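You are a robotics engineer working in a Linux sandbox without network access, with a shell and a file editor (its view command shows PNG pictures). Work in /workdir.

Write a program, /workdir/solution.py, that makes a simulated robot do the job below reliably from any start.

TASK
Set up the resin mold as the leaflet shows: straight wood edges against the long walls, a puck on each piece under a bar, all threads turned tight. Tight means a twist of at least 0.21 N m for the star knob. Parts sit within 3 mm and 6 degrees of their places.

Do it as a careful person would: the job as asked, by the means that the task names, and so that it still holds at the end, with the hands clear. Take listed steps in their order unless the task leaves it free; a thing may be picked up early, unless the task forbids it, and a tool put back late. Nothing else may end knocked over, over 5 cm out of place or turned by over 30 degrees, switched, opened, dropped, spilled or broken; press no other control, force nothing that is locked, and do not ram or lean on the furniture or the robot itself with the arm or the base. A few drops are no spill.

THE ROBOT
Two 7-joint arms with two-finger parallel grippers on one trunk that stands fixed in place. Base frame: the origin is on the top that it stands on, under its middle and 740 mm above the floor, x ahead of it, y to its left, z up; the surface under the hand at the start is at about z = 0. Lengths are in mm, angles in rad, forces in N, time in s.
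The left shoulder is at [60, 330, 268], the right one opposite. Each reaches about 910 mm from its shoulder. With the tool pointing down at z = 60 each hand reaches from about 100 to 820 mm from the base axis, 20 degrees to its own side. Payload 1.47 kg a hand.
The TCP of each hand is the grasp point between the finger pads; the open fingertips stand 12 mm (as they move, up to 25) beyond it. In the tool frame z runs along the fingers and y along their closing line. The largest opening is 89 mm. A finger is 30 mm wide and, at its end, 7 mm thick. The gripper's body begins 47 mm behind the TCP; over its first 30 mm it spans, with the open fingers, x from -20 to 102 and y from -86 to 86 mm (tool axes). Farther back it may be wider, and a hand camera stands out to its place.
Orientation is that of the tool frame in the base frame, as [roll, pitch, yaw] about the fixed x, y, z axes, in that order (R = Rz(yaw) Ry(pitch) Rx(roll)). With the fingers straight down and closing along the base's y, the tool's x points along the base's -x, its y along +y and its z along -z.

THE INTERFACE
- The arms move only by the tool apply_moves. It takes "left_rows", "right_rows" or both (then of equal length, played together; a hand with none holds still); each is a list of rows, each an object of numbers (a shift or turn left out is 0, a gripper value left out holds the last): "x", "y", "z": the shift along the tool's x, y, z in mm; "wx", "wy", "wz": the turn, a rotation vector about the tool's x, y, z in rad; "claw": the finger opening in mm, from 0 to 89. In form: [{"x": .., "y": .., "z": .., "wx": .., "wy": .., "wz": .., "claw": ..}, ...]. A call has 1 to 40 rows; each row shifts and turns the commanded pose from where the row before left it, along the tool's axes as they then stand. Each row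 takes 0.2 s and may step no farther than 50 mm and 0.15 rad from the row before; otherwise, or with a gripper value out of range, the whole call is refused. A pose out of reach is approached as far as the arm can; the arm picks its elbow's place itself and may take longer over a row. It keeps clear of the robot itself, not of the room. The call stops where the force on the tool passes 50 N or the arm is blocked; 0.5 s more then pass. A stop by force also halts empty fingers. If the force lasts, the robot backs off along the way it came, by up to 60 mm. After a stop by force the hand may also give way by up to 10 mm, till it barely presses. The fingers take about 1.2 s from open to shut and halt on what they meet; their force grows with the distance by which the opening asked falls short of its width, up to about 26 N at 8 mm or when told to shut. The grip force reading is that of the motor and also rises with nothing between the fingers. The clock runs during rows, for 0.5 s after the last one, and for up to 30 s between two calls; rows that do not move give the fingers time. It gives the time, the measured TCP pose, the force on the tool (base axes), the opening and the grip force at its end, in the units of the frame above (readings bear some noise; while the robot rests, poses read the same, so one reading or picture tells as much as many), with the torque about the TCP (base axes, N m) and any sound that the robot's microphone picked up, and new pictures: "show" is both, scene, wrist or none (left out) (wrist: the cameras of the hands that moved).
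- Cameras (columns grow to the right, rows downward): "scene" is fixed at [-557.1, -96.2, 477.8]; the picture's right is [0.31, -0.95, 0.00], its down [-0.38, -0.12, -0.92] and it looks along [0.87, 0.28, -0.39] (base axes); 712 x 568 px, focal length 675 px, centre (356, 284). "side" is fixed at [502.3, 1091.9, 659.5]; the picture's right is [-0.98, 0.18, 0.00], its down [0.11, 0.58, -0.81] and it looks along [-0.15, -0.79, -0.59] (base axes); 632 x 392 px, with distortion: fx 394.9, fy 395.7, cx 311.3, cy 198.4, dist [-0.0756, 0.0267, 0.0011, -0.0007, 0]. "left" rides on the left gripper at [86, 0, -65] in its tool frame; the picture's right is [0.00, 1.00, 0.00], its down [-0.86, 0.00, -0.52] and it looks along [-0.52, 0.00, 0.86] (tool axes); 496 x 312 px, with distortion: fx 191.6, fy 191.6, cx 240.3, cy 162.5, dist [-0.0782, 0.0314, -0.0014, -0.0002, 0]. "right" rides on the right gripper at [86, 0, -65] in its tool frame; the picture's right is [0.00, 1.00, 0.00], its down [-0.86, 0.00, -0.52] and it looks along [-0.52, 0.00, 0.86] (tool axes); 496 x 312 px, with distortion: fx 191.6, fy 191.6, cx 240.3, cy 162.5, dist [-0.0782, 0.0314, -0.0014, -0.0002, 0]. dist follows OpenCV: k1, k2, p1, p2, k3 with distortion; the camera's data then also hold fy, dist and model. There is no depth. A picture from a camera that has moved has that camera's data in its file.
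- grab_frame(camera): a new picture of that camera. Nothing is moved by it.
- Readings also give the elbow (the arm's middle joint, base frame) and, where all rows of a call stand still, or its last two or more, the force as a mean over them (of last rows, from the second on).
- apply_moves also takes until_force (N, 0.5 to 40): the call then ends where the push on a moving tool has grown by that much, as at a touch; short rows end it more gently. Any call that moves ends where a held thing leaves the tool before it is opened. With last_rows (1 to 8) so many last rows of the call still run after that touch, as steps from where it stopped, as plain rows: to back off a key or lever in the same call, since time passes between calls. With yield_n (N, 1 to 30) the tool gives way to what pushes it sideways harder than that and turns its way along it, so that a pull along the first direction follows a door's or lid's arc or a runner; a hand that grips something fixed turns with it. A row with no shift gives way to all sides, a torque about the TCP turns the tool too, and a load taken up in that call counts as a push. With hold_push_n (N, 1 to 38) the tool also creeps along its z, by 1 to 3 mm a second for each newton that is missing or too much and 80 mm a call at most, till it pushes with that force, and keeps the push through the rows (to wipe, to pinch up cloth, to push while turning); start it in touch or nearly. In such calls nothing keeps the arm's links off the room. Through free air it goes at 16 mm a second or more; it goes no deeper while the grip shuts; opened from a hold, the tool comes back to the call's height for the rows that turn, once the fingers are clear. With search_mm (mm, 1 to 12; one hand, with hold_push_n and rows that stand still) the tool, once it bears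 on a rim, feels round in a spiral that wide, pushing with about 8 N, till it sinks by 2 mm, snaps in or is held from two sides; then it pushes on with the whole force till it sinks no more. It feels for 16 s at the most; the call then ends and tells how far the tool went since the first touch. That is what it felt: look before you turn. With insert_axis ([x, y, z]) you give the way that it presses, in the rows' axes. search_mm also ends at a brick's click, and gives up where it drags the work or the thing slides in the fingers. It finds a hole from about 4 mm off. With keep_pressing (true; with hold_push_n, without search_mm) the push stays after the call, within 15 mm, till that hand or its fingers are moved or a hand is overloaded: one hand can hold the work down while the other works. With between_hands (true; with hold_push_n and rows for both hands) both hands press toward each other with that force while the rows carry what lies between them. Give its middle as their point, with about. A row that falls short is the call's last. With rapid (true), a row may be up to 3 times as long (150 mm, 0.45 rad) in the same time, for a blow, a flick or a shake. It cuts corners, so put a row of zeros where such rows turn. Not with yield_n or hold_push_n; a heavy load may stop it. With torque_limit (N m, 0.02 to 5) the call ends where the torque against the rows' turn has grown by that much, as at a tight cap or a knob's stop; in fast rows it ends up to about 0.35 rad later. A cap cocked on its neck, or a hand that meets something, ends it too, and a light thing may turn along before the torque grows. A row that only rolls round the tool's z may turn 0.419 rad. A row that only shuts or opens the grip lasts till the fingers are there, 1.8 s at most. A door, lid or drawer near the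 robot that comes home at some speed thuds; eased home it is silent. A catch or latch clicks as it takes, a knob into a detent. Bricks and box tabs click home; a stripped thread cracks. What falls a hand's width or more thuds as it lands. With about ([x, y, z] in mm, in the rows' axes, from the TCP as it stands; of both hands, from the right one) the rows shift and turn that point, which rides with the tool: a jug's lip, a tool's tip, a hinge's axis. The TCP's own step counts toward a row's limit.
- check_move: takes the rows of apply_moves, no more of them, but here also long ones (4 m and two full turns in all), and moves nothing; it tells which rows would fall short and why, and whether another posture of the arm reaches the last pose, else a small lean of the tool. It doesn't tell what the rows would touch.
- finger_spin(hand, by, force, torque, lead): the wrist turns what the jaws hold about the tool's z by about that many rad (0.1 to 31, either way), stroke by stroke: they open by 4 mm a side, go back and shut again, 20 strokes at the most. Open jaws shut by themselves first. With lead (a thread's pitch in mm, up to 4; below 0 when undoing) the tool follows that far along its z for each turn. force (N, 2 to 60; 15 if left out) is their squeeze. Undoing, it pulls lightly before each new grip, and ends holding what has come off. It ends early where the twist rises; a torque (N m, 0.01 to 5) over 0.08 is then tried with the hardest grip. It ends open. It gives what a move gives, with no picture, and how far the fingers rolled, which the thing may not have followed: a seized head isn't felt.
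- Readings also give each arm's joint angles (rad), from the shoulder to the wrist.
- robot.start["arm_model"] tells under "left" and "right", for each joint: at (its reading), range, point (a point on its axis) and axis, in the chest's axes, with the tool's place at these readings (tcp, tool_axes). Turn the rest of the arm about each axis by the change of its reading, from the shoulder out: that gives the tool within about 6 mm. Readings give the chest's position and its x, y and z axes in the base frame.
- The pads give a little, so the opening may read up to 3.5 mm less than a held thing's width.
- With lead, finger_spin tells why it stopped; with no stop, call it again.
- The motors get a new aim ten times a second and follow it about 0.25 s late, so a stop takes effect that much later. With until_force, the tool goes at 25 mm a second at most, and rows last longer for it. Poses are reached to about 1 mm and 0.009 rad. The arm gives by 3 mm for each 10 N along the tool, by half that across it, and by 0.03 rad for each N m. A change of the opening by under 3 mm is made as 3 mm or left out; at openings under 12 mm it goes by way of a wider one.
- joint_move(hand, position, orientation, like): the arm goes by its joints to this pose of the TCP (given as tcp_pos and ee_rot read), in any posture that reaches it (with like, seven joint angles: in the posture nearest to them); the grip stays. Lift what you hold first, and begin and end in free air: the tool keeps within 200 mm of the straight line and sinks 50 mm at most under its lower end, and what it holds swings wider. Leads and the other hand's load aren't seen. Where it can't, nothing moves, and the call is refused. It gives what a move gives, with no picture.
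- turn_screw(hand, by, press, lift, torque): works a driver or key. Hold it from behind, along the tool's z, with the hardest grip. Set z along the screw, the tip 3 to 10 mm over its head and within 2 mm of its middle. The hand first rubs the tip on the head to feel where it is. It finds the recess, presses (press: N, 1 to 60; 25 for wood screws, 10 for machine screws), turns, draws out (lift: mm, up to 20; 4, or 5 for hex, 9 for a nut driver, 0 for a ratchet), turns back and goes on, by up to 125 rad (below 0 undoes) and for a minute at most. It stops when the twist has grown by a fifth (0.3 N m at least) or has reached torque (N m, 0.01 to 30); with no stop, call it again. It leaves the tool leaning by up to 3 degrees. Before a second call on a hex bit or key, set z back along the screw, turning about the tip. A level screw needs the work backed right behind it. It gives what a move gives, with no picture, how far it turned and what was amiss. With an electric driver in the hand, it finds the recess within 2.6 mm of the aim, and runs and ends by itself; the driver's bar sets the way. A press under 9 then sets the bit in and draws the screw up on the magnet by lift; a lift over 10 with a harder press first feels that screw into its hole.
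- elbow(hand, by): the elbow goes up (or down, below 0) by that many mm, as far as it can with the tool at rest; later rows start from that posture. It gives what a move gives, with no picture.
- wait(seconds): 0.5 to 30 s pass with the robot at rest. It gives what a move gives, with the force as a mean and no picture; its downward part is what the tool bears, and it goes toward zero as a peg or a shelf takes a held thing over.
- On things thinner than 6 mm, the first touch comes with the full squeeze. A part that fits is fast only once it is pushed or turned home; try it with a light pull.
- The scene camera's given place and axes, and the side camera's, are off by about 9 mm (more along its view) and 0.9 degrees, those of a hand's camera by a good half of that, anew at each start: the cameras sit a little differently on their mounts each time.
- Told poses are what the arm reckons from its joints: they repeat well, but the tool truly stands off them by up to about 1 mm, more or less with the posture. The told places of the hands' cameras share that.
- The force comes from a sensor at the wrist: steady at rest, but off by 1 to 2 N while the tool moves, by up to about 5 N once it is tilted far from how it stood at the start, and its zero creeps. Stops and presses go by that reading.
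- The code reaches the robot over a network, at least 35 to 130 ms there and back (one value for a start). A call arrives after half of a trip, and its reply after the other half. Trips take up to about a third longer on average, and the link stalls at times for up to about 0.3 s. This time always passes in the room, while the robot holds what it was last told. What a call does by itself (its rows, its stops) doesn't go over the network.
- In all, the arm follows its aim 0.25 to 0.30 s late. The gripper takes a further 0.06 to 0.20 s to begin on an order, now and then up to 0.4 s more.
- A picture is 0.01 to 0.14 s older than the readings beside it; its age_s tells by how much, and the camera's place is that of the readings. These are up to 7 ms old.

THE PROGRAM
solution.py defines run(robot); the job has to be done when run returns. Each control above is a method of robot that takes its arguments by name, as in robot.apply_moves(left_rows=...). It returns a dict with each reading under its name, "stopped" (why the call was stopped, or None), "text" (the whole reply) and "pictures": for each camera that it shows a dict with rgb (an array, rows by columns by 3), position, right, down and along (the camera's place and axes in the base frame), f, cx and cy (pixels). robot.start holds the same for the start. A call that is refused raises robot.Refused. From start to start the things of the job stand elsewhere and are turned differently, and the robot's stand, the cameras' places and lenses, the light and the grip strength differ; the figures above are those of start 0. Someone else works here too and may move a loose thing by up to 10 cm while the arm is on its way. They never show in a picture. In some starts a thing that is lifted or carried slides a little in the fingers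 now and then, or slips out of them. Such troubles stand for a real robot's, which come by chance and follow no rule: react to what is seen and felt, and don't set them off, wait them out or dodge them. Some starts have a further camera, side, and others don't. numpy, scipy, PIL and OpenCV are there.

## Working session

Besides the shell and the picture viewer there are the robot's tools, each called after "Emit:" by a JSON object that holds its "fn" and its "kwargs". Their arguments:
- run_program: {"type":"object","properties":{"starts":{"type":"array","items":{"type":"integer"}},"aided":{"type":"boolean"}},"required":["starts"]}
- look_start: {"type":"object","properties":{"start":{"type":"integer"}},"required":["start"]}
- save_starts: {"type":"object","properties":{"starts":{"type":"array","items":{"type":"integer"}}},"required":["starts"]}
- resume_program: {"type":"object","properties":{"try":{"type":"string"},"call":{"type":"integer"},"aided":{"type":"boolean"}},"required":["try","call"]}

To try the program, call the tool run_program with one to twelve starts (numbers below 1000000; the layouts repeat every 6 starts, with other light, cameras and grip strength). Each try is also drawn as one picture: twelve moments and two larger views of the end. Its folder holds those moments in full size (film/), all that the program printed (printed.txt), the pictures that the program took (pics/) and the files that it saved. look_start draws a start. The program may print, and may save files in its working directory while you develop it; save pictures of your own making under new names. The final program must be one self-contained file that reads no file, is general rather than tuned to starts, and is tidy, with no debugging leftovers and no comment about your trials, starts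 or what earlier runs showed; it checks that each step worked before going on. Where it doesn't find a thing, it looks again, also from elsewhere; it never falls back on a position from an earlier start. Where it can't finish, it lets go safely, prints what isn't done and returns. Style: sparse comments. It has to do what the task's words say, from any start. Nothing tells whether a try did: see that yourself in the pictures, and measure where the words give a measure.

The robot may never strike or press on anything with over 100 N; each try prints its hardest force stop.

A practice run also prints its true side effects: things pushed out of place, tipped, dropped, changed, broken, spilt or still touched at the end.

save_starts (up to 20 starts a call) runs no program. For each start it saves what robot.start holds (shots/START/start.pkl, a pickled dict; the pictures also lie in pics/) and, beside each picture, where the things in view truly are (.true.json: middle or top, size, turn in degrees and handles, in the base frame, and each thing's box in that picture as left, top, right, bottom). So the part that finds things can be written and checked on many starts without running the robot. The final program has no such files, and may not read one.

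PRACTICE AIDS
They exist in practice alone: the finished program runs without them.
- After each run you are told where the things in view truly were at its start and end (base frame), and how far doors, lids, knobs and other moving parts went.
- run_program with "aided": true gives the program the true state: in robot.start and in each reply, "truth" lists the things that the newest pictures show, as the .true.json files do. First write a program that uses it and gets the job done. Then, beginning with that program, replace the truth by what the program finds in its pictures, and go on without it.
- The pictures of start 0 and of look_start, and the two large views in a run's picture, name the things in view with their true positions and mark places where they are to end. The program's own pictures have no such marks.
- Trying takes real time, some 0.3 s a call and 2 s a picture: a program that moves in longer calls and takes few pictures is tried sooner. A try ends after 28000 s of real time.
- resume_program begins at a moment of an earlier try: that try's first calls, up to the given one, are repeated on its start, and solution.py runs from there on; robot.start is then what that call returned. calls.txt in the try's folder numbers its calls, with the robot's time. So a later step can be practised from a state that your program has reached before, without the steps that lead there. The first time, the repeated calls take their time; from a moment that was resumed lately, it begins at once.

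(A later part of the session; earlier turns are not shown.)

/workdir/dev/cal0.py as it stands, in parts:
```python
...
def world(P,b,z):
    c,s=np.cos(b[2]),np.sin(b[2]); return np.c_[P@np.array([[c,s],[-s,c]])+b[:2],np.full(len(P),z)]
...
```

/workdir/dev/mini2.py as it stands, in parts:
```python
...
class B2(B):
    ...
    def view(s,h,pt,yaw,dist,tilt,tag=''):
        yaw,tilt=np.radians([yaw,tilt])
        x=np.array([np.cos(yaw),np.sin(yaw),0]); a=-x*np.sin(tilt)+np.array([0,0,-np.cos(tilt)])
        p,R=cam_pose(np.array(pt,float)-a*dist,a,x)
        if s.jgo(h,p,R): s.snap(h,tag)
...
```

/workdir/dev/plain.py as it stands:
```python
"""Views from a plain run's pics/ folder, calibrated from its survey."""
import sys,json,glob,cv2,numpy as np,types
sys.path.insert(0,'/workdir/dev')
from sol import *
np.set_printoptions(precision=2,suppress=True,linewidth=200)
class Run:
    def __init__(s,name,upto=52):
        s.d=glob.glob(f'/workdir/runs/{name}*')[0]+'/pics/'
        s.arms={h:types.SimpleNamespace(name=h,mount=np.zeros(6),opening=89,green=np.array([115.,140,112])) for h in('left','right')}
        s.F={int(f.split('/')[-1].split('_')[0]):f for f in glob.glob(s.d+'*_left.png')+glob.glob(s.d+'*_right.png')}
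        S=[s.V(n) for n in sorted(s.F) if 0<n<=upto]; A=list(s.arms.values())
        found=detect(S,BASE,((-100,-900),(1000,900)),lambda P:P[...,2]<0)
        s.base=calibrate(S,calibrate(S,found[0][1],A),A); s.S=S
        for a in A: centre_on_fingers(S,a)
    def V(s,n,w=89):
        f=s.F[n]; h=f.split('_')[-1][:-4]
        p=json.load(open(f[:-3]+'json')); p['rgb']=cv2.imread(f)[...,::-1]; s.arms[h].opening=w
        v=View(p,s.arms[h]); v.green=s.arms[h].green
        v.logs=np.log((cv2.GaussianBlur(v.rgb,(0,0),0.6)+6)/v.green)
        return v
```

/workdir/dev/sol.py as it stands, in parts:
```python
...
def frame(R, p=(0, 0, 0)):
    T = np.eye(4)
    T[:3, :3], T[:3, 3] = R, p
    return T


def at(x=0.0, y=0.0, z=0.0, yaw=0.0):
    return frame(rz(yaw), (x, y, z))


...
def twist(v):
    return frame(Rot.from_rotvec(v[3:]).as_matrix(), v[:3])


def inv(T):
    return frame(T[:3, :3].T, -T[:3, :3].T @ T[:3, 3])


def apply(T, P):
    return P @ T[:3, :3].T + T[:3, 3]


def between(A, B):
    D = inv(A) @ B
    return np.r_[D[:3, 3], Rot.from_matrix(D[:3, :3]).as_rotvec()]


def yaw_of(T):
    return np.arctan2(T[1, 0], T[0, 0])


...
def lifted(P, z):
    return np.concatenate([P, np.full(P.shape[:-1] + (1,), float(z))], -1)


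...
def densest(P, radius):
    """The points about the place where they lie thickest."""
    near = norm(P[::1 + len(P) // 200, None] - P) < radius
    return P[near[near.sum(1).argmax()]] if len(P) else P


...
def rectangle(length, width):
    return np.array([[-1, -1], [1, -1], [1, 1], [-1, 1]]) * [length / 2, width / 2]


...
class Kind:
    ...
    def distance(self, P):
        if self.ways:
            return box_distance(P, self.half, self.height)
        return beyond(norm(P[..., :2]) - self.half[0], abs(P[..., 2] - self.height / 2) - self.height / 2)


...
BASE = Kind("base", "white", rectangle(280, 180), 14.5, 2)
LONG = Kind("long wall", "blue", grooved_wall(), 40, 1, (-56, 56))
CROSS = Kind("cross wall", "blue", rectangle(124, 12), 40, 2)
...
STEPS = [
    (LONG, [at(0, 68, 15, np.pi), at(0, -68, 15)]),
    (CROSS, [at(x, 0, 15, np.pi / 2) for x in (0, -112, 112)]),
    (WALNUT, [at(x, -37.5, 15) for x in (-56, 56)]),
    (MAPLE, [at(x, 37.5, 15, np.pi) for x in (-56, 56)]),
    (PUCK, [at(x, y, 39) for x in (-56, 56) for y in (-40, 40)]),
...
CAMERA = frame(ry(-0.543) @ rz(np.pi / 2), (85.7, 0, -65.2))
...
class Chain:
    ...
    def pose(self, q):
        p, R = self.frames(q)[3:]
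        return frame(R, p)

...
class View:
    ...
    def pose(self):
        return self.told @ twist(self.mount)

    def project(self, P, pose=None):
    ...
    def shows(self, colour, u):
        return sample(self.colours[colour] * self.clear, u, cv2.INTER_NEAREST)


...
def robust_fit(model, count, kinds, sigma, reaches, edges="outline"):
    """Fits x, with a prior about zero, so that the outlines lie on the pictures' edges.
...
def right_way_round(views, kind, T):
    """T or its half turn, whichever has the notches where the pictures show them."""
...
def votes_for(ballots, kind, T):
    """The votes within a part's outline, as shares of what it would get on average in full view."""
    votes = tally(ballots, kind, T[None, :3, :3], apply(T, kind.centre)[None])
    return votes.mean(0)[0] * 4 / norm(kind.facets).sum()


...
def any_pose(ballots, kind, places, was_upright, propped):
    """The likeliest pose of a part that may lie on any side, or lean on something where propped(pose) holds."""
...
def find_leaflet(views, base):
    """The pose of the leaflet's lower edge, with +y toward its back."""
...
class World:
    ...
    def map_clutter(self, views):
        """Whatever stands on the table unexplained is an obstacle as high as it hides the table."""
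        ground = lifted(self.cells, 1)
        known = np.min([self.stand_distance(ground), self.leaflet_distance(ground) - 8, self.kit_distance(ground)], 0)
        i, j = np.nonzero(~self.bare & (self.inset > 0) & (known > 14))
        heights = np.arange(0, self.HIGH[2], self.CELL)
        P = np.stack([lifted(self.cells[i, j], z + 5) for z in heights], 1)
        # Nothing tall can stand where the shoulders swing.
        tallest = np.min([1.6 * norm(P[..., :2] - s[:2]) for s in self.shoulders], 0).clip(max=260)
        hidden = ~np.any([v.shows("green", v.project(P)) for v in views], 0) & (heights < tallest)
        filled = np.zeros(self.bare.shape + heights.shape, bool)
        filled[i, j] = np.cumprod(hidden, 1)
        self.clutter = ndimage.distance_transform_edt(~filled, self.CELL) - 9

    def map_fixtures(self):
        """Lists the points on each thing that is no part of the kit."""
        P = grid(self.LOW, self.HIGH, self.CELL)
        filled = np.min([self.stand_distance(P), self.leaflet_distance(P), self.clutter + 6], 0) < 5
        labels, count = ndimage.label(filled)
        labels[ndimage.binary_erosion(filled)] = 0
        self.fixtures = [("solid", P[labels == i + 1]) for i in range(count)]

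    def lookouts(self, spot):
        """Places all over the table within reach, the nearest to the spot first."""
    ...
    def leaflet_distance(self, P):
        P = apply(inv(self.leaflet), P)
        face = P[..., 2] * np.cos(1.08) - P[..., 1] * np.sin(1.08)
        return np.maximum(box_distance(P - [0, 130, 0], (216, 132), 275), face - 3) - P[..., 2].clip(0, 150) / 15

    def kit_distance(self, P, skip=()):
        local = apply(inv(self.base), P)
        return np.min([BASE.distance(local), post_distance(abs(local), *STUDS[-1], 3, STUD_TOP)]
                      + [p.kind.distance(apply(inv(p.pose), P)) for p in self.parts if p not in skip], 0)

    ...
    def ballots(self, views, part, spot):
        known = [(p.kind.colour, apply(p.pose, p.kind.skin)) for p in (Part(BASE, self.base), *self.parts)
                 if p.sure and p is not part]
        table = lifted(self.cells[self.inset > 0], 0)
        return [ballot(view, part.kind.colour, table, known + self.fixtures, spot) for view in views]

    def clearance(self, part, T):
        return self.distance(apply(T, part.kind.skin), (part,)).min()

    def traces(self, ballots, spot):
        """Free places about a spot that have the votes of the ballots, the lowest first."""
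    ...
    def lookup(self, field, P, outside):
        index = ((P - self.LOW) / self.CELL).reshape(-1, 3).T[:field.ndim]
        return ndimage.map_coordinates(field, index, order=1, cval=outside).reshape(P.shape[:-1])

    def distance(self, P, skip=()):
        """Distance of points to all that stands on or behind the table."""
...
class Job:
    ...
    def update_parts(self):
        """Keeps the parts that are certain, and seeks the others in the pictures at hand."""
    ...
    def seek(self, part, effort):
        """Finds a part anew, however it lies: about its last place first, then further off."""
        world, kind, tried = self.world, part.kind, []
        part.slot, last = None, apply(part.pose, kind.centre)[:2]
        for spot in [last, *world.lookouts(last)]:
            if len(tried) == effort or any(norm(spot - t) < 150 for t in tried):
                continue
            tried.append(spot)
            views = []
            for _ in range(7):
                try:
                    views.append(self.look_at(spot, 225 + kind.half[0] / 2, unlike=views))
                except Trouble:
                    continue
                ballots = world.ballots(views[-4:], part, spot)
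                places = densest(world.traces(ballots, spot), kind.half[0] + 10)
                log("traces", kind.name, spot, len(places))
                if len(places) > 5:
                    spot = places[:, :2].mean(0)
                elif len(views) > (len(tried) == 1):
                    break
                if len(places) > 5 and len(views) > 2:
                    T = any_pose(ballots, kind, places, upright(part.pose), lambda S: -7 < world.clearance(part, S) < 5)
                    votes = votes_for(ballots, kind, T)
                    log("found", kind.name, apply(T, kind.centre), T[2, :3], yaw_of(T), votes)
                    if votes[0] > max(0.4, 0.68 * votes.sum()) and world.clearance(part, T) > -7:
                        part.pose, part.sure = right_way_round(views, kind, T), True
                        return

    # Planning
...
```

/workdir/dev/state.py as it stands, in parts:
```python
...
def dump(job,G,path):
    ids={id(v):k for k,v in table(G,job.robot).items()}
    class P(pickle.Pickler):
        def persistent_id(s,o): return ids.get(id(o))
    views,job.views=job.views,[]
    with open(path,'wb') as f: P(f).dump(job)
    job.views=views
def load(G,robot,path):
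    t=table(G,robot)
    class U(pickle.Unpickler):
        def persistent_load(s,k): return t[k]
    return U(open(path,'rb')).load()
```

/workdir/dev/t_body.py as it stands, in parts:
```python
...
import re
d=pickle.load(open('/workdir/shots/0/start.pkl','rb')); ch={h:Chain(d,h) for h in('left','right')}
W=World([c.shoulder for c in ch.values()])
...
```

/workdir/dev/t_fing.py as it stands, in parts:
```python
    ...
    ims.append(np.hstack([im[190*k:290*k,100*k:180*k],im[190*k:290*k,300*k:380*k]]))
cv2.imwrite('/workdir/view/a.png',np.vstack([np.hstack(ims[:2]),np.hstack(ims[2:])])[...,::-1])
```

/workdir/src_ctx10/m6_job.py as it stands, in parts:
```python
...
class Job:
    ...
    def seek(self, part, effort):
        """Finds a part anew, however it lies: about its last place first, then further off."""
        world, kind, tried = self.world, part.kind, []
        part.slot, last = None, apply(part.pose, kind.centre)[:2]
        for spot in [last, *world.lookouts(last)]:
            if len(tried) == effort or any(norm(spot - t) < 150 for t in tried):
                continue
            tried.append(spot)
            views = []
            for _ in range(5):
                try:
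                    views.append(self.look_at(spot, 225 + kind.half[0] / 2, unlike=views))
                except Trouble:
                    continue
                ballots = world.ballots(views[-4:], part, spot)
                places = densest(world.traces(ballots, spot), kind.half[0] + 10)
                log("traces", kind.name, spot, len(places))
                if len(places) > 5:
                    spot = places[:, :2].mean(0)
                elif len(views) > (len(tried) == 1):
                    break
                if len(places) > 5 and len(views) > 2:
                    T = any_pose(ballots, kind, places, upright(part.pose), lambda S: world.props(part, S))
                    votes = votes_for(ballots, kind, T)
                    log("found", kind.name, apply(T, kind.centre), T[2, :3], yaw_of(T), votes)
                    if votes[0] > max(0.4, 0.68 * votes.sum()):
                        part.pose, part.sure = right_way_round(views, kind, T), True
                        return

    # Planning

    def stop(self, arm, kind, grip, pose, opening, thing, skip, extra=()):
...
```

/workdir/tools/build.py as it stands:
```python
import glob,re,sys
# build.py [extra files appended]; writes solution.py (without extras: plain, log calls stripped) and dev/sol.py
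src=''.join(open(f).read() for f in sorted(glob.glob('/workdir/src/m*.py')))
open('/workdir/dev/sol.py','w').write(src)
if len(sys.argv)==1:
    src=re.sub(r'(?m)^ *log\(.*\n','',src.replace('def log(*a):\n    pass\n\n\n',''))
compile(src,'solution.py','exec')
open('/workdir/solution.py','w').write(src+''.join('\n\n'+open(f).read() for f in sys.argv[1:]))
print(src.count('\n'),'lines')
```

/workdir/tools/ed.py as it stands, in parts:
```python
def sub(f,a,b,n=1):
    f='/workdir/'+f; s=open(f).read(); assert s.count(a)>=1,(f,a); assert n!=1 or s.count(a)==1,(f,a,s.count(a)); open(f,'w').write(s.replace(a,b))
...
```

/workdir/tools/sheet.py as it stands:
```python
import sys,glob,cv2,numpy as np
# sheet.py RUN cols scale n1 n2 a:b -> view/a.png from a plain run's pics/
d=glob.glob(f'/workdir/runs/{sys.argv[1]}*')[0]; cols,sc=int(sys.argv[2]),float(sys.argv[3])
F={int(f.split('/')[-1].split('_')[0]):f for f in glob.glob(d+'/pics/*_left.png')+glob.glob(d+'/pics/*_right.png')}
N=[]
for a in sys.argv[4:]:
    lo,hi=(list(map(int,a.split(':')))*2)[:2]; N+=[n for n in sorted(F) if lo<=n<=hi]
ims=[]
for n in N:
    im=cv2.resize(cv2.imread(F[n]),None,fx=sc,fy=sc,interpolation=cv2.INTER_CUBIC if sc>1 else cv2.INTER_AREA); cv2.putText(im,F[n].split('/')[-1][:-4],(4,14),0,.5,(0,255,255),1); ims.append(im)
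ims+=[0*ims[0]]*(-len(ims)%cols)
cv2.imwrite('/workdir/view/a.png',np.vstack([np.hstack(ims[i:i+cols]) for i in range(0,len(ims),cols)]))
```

View /workdir/view/b.png

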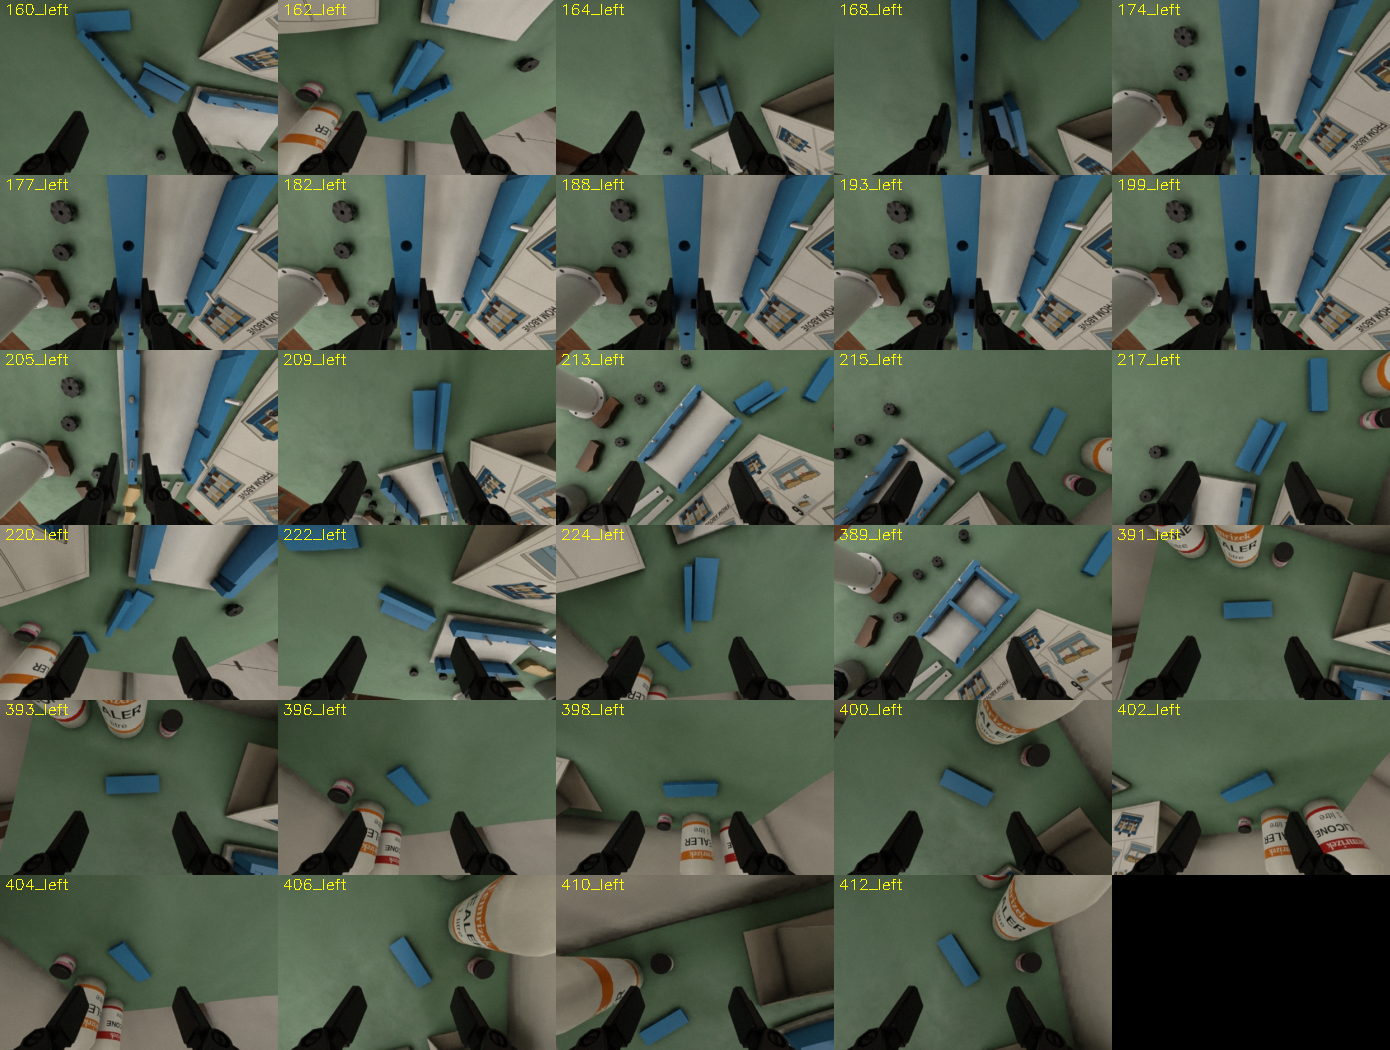

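```bash
cd /workdir && cat > dev/t_102.py <<'E'
import sys,pickle,types
from plain import *
import sol
sol.log=lambda *a:print(*a)
r=Run('036_start102',upto=47)
job=Job(types.SimpleNamespace(start=pickle.load(open('/workdir/shots/0/start.pkl','rb'))))
w=job.world
N=sorted(r.F); print(N[:30])
job.views=[r.V(n) for n in N if 0<n<=24]
w.base=r.base; w.leaflet=find_leaflet(job.views,w.base)
if w.base[:2,1]@w.leaflet[:2,1]<0: w.base=w.base@at(yaw=np.pi)
job.update_parts()
job.views=[r.V(n) for n in N if 0<n<=47]; job.update_parts()
for n in (50,53,57,60):
    print(n,[(p.kind.name,p.pose[:2,3].round()) for p in w.parts if not p.sure])
    job.views.append(r.V(n)); job.update_parts()
for p in w.parts: p.sure=True
w.map_fixtures()
for p in w.parts: print(p.kind.name,p.pose[:2,3])
pickle.dump(w,open('/tmp/w102.pkl','wb'))
import matplotlib; matplotlib.use('Agg'); import matplotlib.pyplot as plt
fig,ax=plt.subplots(1,2,figsize=(14,7))
ext=[w.LOW[0],w.HIGH[0],w.LOW[1],w.HIGH[1]]
ax[0].imshow((w.clutter<0).sum(-1).T*10,origin='lower',extent=np.array(ext)-5); ax[0].contour(w.cells[...,0],w.cells[...,1],w.inset,[0],colors='r')
ax[1].imshow(w.bare.T,origin='lower',extent=np.array(ext)-5)
P=apply(at(795,386,0,np.radians(153)),lifted(np.r_[rectangle(124,40),rectangle(124,40)[:1]],0))
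for a in ax: a.plot(P[:,0],P[:,1],'c'); a.set_xlim(500,1150); a.set_ylim(100,750)
plt.tight_layout(); plt.savefig('/workdir/view/a.png',dpi=80)
E
cd dev && python t_102.py 2>&1 | tail -40
```

```text
fingers left -0.05000000000000071
fingers right 0.10000000000000142
[0, 6, 9, 12, 14, 17, 19, 22, 24, 27, 29, 32, 34, 39, 42, 44, 47, 50, 53, 57, 60, 66, 70, 74, 81, 84, 90, 93, 98, 106]
50 [('long wall', array([573., 454.])), ('long wall', array([524., 535.])), ('cross wall', array([577., 361.])), ('cross wall', array([616., 318.])), ('walnut piece', array([ 80., 146.])), ('walnut piece', array([133., 284.])), ('maple piece', array([185.,  59.])), ('maple piece', array([ 90., -44.])), ('puck', array([  47., -143.])), ('puck', array([ 290., -128.])), ('puck', array([ 229., -180.])), ('puck', array([ 308., -203.])), ('clamp bar', array([236.,  -9.])), ('clamp bar', array([273., -43.])), ('star knob', array([176., 192.])), ('star knob', array([378., 440.]))]
53 [('cross wall', array([773., 397.])), ('walnut piece', array([ 80., 146.])), ('walnut piece', array([133., 284.])), ('maple piece', array([185.,  59.])), ('maple piece', array([ 90., -44.])), ('puck', array([  47., -143.])), ('puck', array([ 290., -128.])), ('puck', array([ 229., -180.])), ('puck', array([ 308., -203.])), ('clamp bar', array([236.,  -9.])), ('clamp bar', array([273., -43.])), ('star knob', array([176., 192.]))]
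57 [('walnut piece', array([ 80., 146.])), ('walnut piece', array([133., 284.])), ('maple piece', array([185.,  59.])), ('maple piece', array([ 90., -44.])), ('puck', array([  47., -143.])), ('puck', array([ 290., -128.])), ('puck', array([ 229., -180.])), ('puck', array([ 308., -203.])), ('clamp bar', array([236.,  -9.])), ('clamp bar', array([273., -43.])), ('star knob', array([176., 192.]))]
60 [('maple piece', array([ 90., -44.])), ('puck', array([  47., -143.])), ('puck', array([ 290., -128.])), ('puck', array([ 229., -180.])), ('puck', array([ 308., -203.])), ('clamp bar', array([237.,  -9.])), ('clamp bar', array([273., -43.]))]
star knob [298.13 360.49]
star knob [239.43 323.45]
long wall [573.06 453.3 ]
long wall [523.85 534.49]
cross wall [576.18 360.03]
cross wall [615.84 317.9 ]
star knob [377.46 440.32]
cross wall [772.59 396.15]
walnut piece [ 79.61 146.01]
walnut piece [133.63 284.46]
maple piece [185.76  58.87]
star knob [175.86 192.75]
maple piece [ 89.42 -44.2 ]
puck [  46.72 -142.59]
puck [ 289.75 -127.91]
puck [ 307.55 -203.15]
puck [ 228.9  -180.32]
clamp bar [237.5   -8.32]
clamp bar [273.56 -43.29]
Traceback (most recent call last):
  File "/workdir/dev/t_102.py", line 21, in <module>
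    import matplotlib; matplotlib.use('Agg'); import matplotlib.pyplot as plt
    ^^^^^^^^^^^^^^^^^
ModuleNotFoundError: No module named 'matplotlib'
```

```bash
cd /workdir && cat > dev/t_102b.py <<'E'
import sys,pickle,types
from plain import *
import sol
sol.log=lambda *a:print(*a)
r=Run('036_start102',upto=47)
w=pickle.load(open('/tmp/w102.pkl','rb'))
K={k.name:k for k,_ in STEPS}
for p in w.parts: p.kind=K[p.kind.name]
im=np.dstack([(w.clutter<0).sum(-1)*9,w.bare*120,(w.inset>0)*60]).astype(np.uint8)
im=cv2.resize(im,None,fx=8,fy=8,interpolation=cv2.INTER_NEAREST)
P=apply(at(795,386,0,np.radians(153)),lifted(rectangle(124,40),0))
cv2.polylines(im,[np.int32(((P[:,:2]-w.LOW[:2])/10*8+4)[:,::-1])],True,(255,255,255))
cv2.imwrite('/workdir/view/a.png',im[700:,800:1600])
part=[p for p in w.parts if p.kind is CROSS and p.pose[0,3]>700][0]; part.sure=False
for p,s in zip([p for p in w.parts if p.kind is LONG],STEPS[0][1]): p.pose=w.base@s
for p,s in zip([p for p in w.parts if p.kind is CROSS and p is not part],STEPS[1][1][::2]): p.pose=w.base@s
kind=CROSS; spot=part.pose[:2,3]; views=[]
for n in (393,396,398,400,402):
    views.append(r.V(n)); ballots=w.ballots(views[-4:],part,spot)
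    places=densest(w.traces(ballots,spot),kind.half[0]+10); print(n,len(places))
    if len(places)>5: spot=places[:,:2].mean(0)
    if len(places)>5 and len(views)>2:
        T=any_pose(ballots,kind,places,True,lambda S:-7<w.clearance(part,S)<5); votes=votes_for(ballots,kind,T)
        print('found',apply(T,kind.centre),T[2,:3],np.degrees(yaw_of(T)),votes,w.clearance(part,T))
        Pp=apply(T,kind.skin); print(w.lookup(w.clutter,Pp,999).min(), w.leaflet_distance(Pp).min(), (w.wall[2]-Pp[:,:2]@w.wall[:2]).min())
E
cd dev && python t_102b.py 2>&1 | tail -40
```

```text
fingers left -0.05000000000000071
fingers right 0.10000000000000142
393 468
396 297
398 252
rests True [0.78 0.03 1.24] [1. 0. 0.]
rests False [1.24 0.08 1.24] [-0.02  0.28  0.02]
free 0.07754997495450075 1.23773425081766 True
found [795.83 386.37   6.  ] [ 0. -1.  0.] 62.82957950420388 [1.26 0.02 0.03] -8.47257233668639
-8.47257233668639 172.61137333856868 203.2350801281005
400 252
rests True [ 0.7  -0.08  1.28] [1. 0. 0.]
rests False [1.29 0.47 1.29] [-0.03 -0.04  0.03]
free 0 1.2816890211628338 False
found [795.43 386.62   6.  ] [ 0. -1.  0.] 62.80233544527018 [1.3  0.02 0.03] -8.120436379661781
-8.120436379661781 172.51392247744718 203.72353127584438
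402 250
rests True [ 0.82 -0.28  1.22] [1. 0. 0.]
rests False [1.22 0.01 1.22] [-0.02 -0.01  0.02]
free 0.014451387027053496 1.2174225782397448 True
found [795.41 386.21   6.  ] [ 0. -1.  0.] 62.79300195774104 [1.24 0.02 0.04] -8.220471307575012
-8.220471307575012 172.2077556785316 203.4530008471674
```

View /workdir/view/a.png

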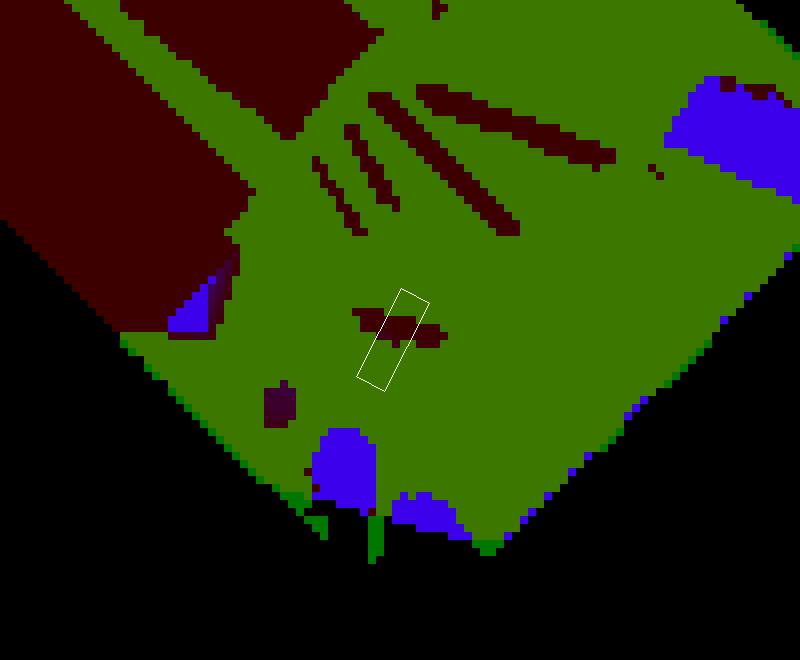

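```bash
cd /workdir && cp -r src src_ctx13 && python - <<'E'
import sys; sys.path.insert(0,'tools')
from ed import *
sub('src/m4_world.py','''        self.clutter = ndimage.distance_transform_edt(~filled, self.CELL) - 9

''','''        self.clutter = ndimage.distance_transform_edt(~filled, self.CELL) - 9

    def thin_clutter(self, views, kind, T):
        """Forgets low clutter where the table shows after all, or where a part now lies."""
        filled, ground = self.clutter < -8, lifted(self.cells, 5)
        free = np.any([v.shows("green", v.project(ground)) for v in views], 0)
        free |= kind.distance(apply(inv(T), ground)) < 14
        filled[free & ~filled[..., 3]] = False
        self.clutter = ndimage.distance_transform_edt(~filled, self.CELL) - 9

''')
sub('src/m6_job.py','''                    if votes[0] > max(0.4, 0.68 * votes.sum()) and world.clearance(part, T) > -7:
                        part.pose, part.sure = right_way_round(views, kind, T), True
                        return
''','''                    if votes[0] > max(0.4, 0.68 * votes.sum()):
                        world.thin_clutter(views, kind, T)
                        if world.clearance(part, T) > -7:
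                            part.pose, part.sure = right_way_round(views, kind, T), True
                            return
''')
E
python tools/build.py && cd dev && sed -i 's/^        Pp=apply(T,kind.skin).*/        w.thin_clutter(views,kind,T); print("after",w.clearance(part,T),(w.clutter<-8).sum())/' t_102b.py && python t_102b.py | tail -12
cat > t_phantom.py <<'E'
import sys,pickle,types,glob
from plain import *
import sol
for name in sys.argv[1:]:
    st=int(name.split('start')[1])
    r=Run(name,upto=47)
    job=Job(types.SimpleNamespace(start=pickle.load(open(f'/workdir/shots/{st%6}/start.pkl','rb'))))
    w=job.world; N=sorted(r.F)
    job.views=[r.V(n) for n in N if 0<n<=47]
    w.base=r.base; w.leaflet=find_leaflet(job.views,w.base)
    if w.base[:2,1]@w.leaflet[:2,1]<0: w.base=w.base@at(yaw=np.pi)
    job.update_parts()
    for n in [n for n in N if n>47][:9]:
        if len(w.parts)==19 and all(p.sure for p in w.parts): break
        job.views.append(r.V(n)); job.update_parts()
    H=(w.clutter<-8).sum(-1)*10; L,c=ndimage.label(H>0,np.ones((3,3))); out=[]
    for i in range(1,c+1):
        m=L==i; C=w.cells[m]
        if w.inset[m].max()>25 and w.kit_distance(lifted(C,1)).min()<70: out.append(f'({C[:,0].mean():.0f},{C[:,1].mean():.0f}) n{m.sum()} h{H[m].max()} d{w.kit_distance(lifted(C,1)).min():.0f}')
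    print(name,len(job.views),'; '.join(out),flush=True)
E
OMP_NUM_THREADS=1 python t_phantom.py $(cd ../runs; ls -d 03[456]_*)
```

```text
2130 lines
400 252
rests True [ 0.7  -0.08  1.28] [1. 0. 0.]
rests False [1.29 0.47 1.29] [-0.03 -0.04  0.03]
free 0 1.2816890211628338 False
found [795.43 386.62   6.  ] [ 0. -1.  0.] 62.80233544527018 [1.3  0.02 0.03] 88.79151514130238
after 88.79151514130238 9985
402 250
rests True [ 0.82 -0.28  1.22] [1. 0. 0.]
rests False [1.22 0.01 1.22] [-0.02 -0.01  0.02]
free 0 1.2174225782397448 False
found [795.41 386.21   6.  ] [ 0. -1.  0.] 62.79300195774104 [1.24 0.02 0.04] 88.52262882525801
after 88.52262882525801 9985
034_start86 20 (650,580) n1 h10 d16
034_start87 19 (30,60) n1 h10 d15; (60,20) n1 h60 d18
034_start88 21 
034_start89 18 (580,620) n1 h10 d18
034_start90 21 (790,375) n2 h20 d15
034_start91 21 (794,355) n12 h20 d14
035_start92 20 (650,580) n1 h10 d15; (700,590) n1 h10 d18
035_start93 18 (20,100) n1 h10 d16; (40,50) n1 h20 d15; (60,20) n1 h60 d18
035_start94 22 (60,-20) n1 h20 d16
035_start95 20 (690,510) n1 h10 d19
035_start96 24 (60,-20) n1 h20 d16; (790,370) n1 h20 d16
035_start97 22 (780,330) n1 h20 d15
036_start100 20 (60,-20) n1 h20 d15
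036_start101 21 
036_start102 21 (60,-20) n1 h30 d17; (793,380) n3 h30 d15; (800,420) n1 h10 d15
036_start95 20 
036_start98 20 
036_start99 20 (-20,60) n1 h10 d56; (40,50) n1 h20 d15; (60,20) n1 h10 d19
```

```bash
cd /workdir && sed -i 's/filled\[free & ~filled\[..., 3\]\]/filled[free \& ~filled[..., 4]]/' src/m4_world.py && python tools/build.py && grep -n "filled\[free" solution.py; for s in 98 100; do ls runs/036_start$s/pics | grep png | sed 's/_left.png/L/;s/_right.png/R/' | sort -n | awk '$1+0>150 && $1+0<420' | tr '\n' ' '; echo; done; python tools/sheet.py 036_start98 6 0.47 175:345
```

```text
2130 lines
852:        filled[free & ~filled[..., 4]] = False
154L 157L 163L 167L 171L 176L 180L 185L 190R 194R 200R 204R 209R 213R 220R 224R 226R 229R 233R 239R 242R 249R 252R 260R 265R 269R 276R 279R 285R 297R 303R 308R 312R 314R 318R 325R 329R 334R 339L 347L 350L 354L 359L 362L 368L 371L 378L 384L 388L 394L 400L 404L 408L 413L 416L 
152L 160L 163L 167L 174L 177L 184L 189R 193R 198R 201R 207R 211R 218R 222R 224R 226R 231R 236R 238R 240R 242R 245R 248R 253R 259R 262R 268R 271R 278R 285L 289L 294L 297L 303L 306L 313L 317L 321L 326L 329L 335L 338L 345L 348R 353R 360R 366R 370R 375R 382R 385R 390R 395R 402R 407L 411L 418L 
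```

View /workdir/view/a.png

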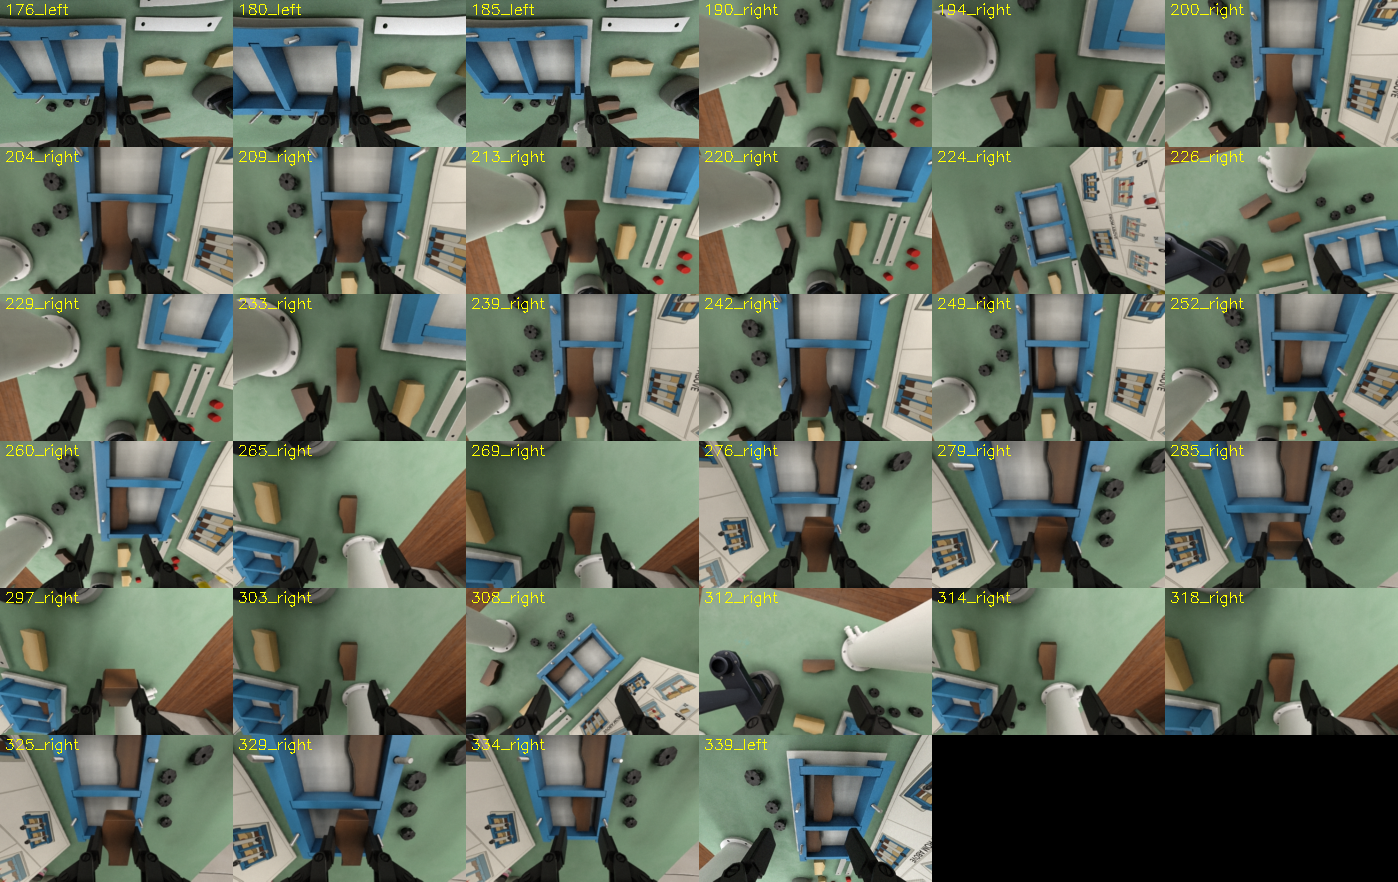

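```bash
cd /workdir && python tools/sheet.py 036_start98 2 1.4 204 242 279 329 && cp view/a.png view/b.png; python tools/sheet.py 036_start100 6 0.47 189:278; sed -n '196,210p;274,286p' runs/036_start98/calls.txt | tr '\n' ';'
```

```text
196 396.3 s apply_moves;197 396.4 s check_move;198 397.8 s apply_moves;199 398.5 s apply_moves;200 401.1 s apply_moves;201 403.0 s apply_moves;202 405.0 s apply_moves;203 406.3 s joint_move;204 407.2 s joint_move;205 407.9 s apply_moves;206 408.1 s check_move;207 411.2 s apply_moves;208 412.0 s apply_moves;209 414.0 s apply_moves;210 418.6 s apply_moves;274 524.2 s check_move;275 525.6 s apply_moves;276 526.4 s apply_moves;277 528.8 s apply_moves;278 530.3 s apply_moves;279 532.3 s apply_moves;280 535.7 s joint_move;281 537.9 s joint_move;282 540.4 s joint_move;283 541.2 s apply_moves;284 541.3 s check_move;285 544.3 s apply_moves;286 545.1 s apply_moves;
```

View /workdir/view/b.png

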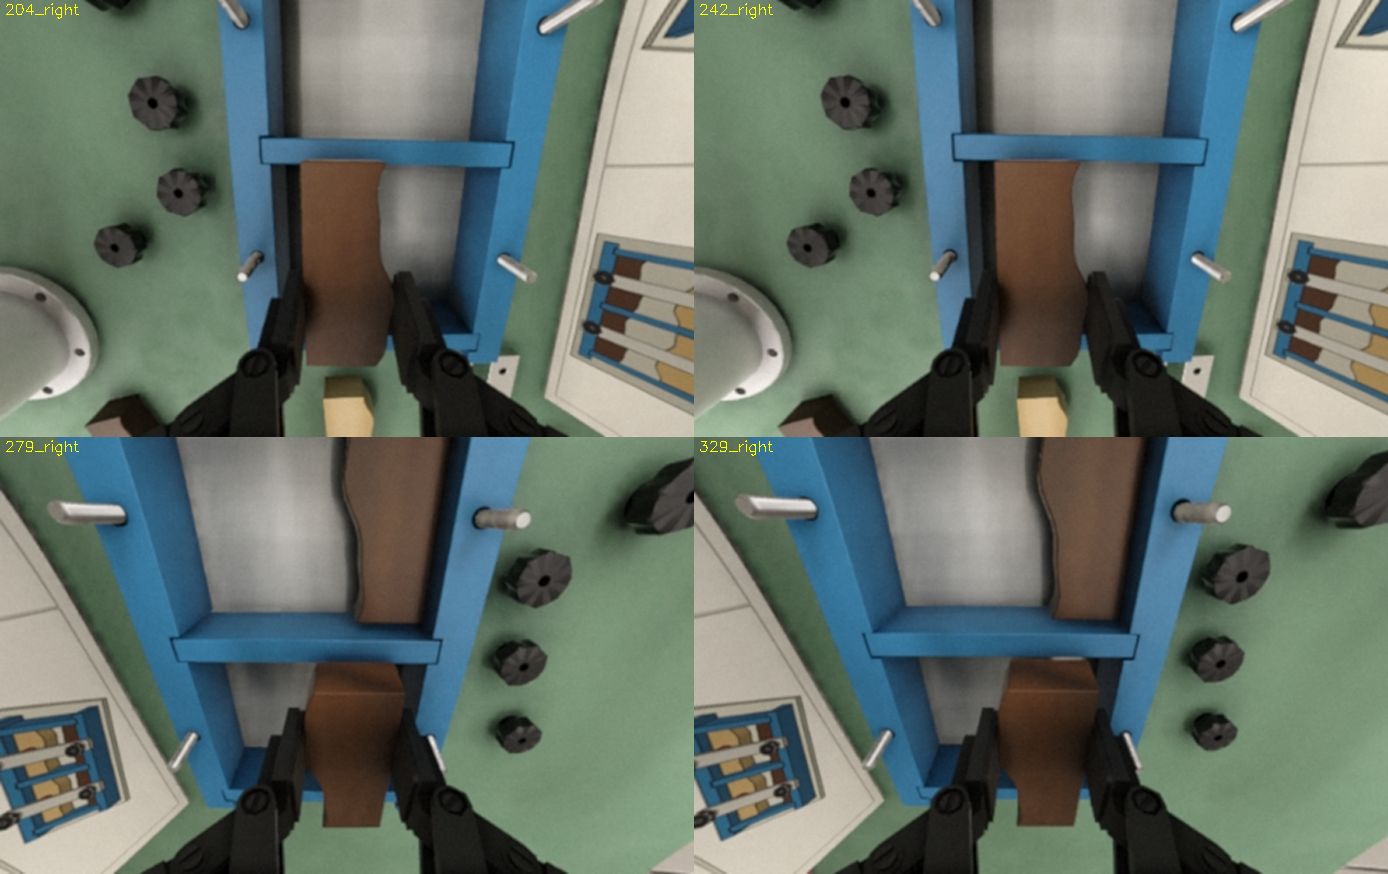

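View /workdir/view/a.png

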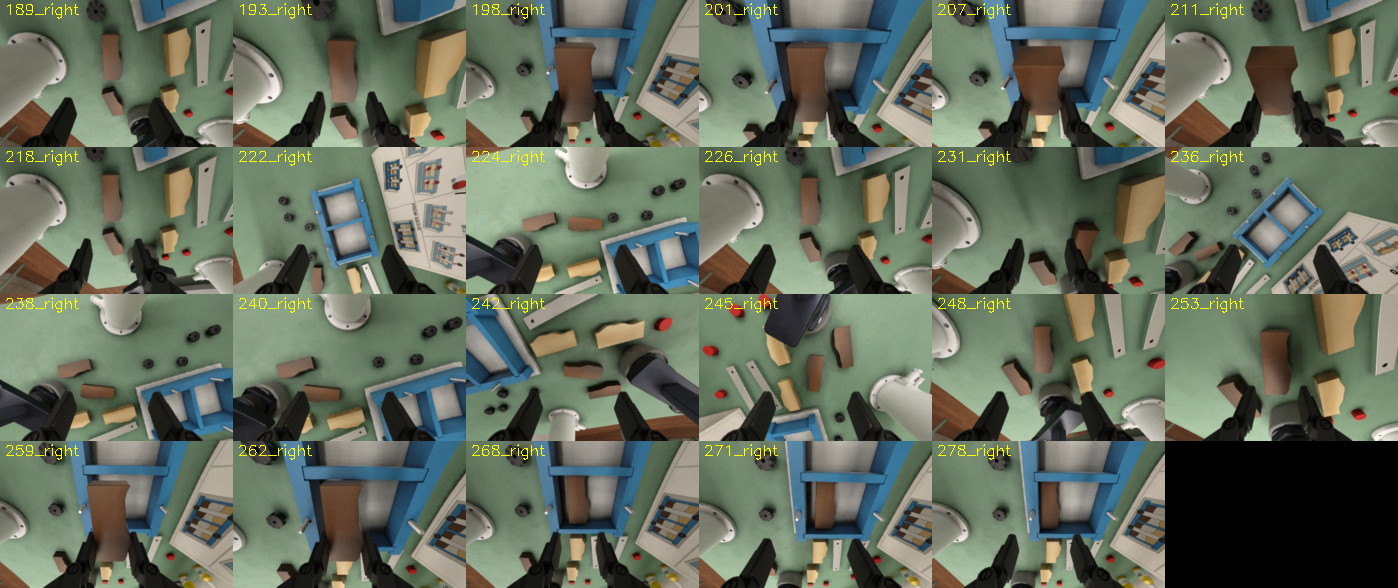

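```bash
cd /workdir/dev && cat > t_wx.py <<'E'
import sys,pickle,types,glob
from plain import *
import sol
def mold(view,base,parts,slack,reaches,edges="top"):
    def model(y):
        T=base@twist(y[:6])
        return [(view,view.pose,p) for p in (T,*[T@s@at(dx,dy,0,t) for (k,s),(dx,dy,t) in zip(parts,y[6:].reshape(-1,3))])]
    sigma=[slack,slack,.5,.001,.001,.01*slack]+[.4,.4,.005]*len(parts)
    x,sp,c=robust_fit(model,len(sigma),[BASE]+[k for k,_ in parts],sigma,reaches,edges)
    return base@at(x[0],x[1],0,x[5]),x,sp,c
L=[(LONG,s) for s in STEPS[0][1]]; C=[(CROSS,s) for s in STEPS[1][1]]
if __name__=='__main__':
  for name in sys.argv[1:]:
    r=Run(name,upto=47); base=r.base
    lf=find_leaflet(r.S,base)
    if base[:2,1]@lf[:2,1]<0: base=base@at(yaw=np.pi)
    N=sorted(r.F)
    for n in N:
        if n<100: continue
        p=json.load(open(r.F[n][:-3]+'json'))
        told=frame(Rot.from_matrix(np.array([p['right'],p['down'],p['along']]).T).as_matrix(),p['position']); t=apply(inv(base),(told@inv(CAMERA))[:3,3])
        if abs(abs(t[0])-56)<22 and 14<abs(t[1])<27 and 80<t[2]<104:
            v=r.V(n,40)
            b2,x2,s2,c2=mold(v,base,L+C,4,(8,4,2,2))
            out=[]
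            for d in (-1,0,1):
                b1,x1,s1,c1=mold(v,b2@at(d),L,1,(6,3,2)); out.append(between(b2,b1)[0])
            print(name[4:],n,v.hand[0],t.round(0),'look %+d'%np.sign(base[:3,0]@v.tool[:3,0]),'spread long %.2f cross %.2f'%(s1[0],s2[0]),'x long-only',np.array(out),'cross dy',x2[6:].reshape(-1,3)[2:,1],flush=True)
E
OMP_NUM_THREADS=1 python t_wx.py 036_start98 036_start100 036_start99 036_start101 035_start92 034_start86
```

```text
start98 204 r [ 71. -16.  97.] look -1 spread long 0.42 cross 0.32 x long-only [-1.09 -0.42  0.17] cross dy [-0.09  0.    0.  ]
start98 242 r [ 72. -16.  97.] look -1 spread long 0.39 cross 0.27 x long-only [-0.21 -0.04  0.56] cross dy [-0.02  0.    0.  ]
start98 279 r [-35. -18.  93.] look +1 spread long 0.34 cross 0.31 x long-only [-0.15  0.15  0.35] cross dy [ 0.13 -0.02  0.  ]
start98 285 r [-35. -18. 100.] look +1 spread long 0.35 cross 0.29 x long-only [-0.5  -0.23 -0.05] cross dy [-0.34  0.12  0.  ]
start98 329 r [-36. -17.  93.] look +1 spread long 0.34 cross 0.29 x long-only [-0.61 -0.35 -0.14] cross dy [-0.37  0.07  0.  ]
start98 362 l [-41.  20.  93.] look -1 spread long 0.14 cross 0.14 x long-only [0.02 0.05 0.07] cross dy [0.   0.16 0.07]
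start98 416 l [72. 20. 94.] look -1 spread long 0.41 cross 0.33 x long-only [-0.09  0.18  0.35] cross dy [0.08 0.   0.  ]
start100 201 r [ 73. -17.  93.] look -1 spread long 0.44 cross 0.33 x long-only [-0.46 -0.13  0.25] cross dy [-0.04  0.    0.  ]
start100 207 r [ 72. -17. 101.] look -1 spread long 0.48 cross 0.34 x long-only [0.29 0.58 1.38] cross dy [0.31 0.   0.  ]
start100 262 r [ 74. -17.  93.] look -1 spread long 0.42 cross 0.32 x long-only [0.26 0.47 0.76] cross dy [0.36 0.   0.  ]
start100 297 l [-36. -21.  93.] look -1 spread long 0.14 cross 0.13 x long-only [-0.04 -0.01  0.01] cross dy [ 0.    0.11 -0.1 ]
start100 329 l [-42.  20.  93.] look -1 spread long 0.15 cross 0.14 x long-only [0.   0.03 0.07] cross dy [ 0.    0.43 -0.12]
start100 385 r [73. 22. 93.] look +1 spread long 0.70 cross 0.46 x long-only [-1.31 -0.8   0.08] cross dy [-0.02  0.   -0.03]
start99 194 r [-42. -19.  94.] look +1 spread long 0.31 cross 0.26 x long-only [-0.21 -0.1   0.01] cross dy [-0.09 -0.02  0.  ]
start99 238 r [ 72. -18.  94.] look -1 spread long 0.48 cross 0.35 x long-only [-0.57  0.52  0.91] cross dy [0.01 0.   0.  ]
start99 271 r [-43.  22.  93.] look -1 spread long 0.22 cross 0.21 x long-only [0.05 0.13 0.21] cross dy [0.   0.2  0.02]
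start99 303 r [69. 22. 94.] look -1 spread long 0.45 cross 0.36 x long-only [-0.    0.34  0.71] cross dy [0.07 0.   0.  ]
start99 379 r [ 54. -26.  91.] look +1 spread long 0.29 cross 0.21 x long-only [-0.01  0.1   0.2 ] cross dy [ 0.25 -0.12  0.08]
start101 196 l [-40. -20.  93.] look -1 spread long 0.14 cross 0.14 x long-only [-0.09 -0.06 -0.04] cross dy [ 0.   -0.24 -0.12]
start101 230 r [ 76. -21.  93.] look -1 spread long 0.41 cross 0.32 x long-only [-0.06  0.11  0.32] cross dy [0.11 0.   0.  ]
start101 265 r [71. 19. 97.] look -1 spread long 0.33 cross 0.26 x long-only [0.07 0.2  0.33] cross dy [ 0.23  0.   -0.01]
start101 299 l [-42.  19.  93.] look -1 spread long 0.15 cross 0.14 x long-only [-0.05 -0.03 -0.  ] cross dy [ 0.    0.05 -0.14]
start92 201 r [ 72. -19.  97.] look -1 spread long 0.34 cross 0.27 x long-only [-1.   -0.25  0.13] cross dy [-0.07  0.    0.  ]
start92 238 r [-34. -20.  93.] look +1 spread long 0.33 cross 0.29 x long-only [-0.2  -0.05  0.17] cross dy [ 0.03 -0.05  0.  ]
start92 273 l [-41.  20.  93.] look -1 spread long 0.14 cross 0.13 x long-only [0.05 0.07 0.13] cross dy [0.   0.28 0.08]
start92 328 l [72. 20. 94.] look +1 spread long 0.66 cross 0.45 x long-only [-1.35 -0.16  0.85] cross dy [-0.03  0.    0.02]
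start86 198 r [ 71. -19.  97.] look -1 spread long 0.42 cross 0.35 x long-only [-1.03 -0.69 -0.36] cross dy [-0.07  0.    0.  ]
start86 238 r [-41. -20.  93.] look +1 spread long 0.32 cross 0.28 x long-only [-0.12  0.03  0.15] cross dy [ 0.11 -0.04  0.  ]
start86 273 l [-41.  20.  93.] look -1 spread long 0.14 cross 0.13 x long-only [0.09 0.1  0.13] cross dy [0.   0.64 0.01]
start86 329 l [70. 21. 96.] look -1 spread long 0.41 cross 0.32 x long-only [-0.1   0.18  0.4 ] cross dy [0.09 0.   0.  ]
```

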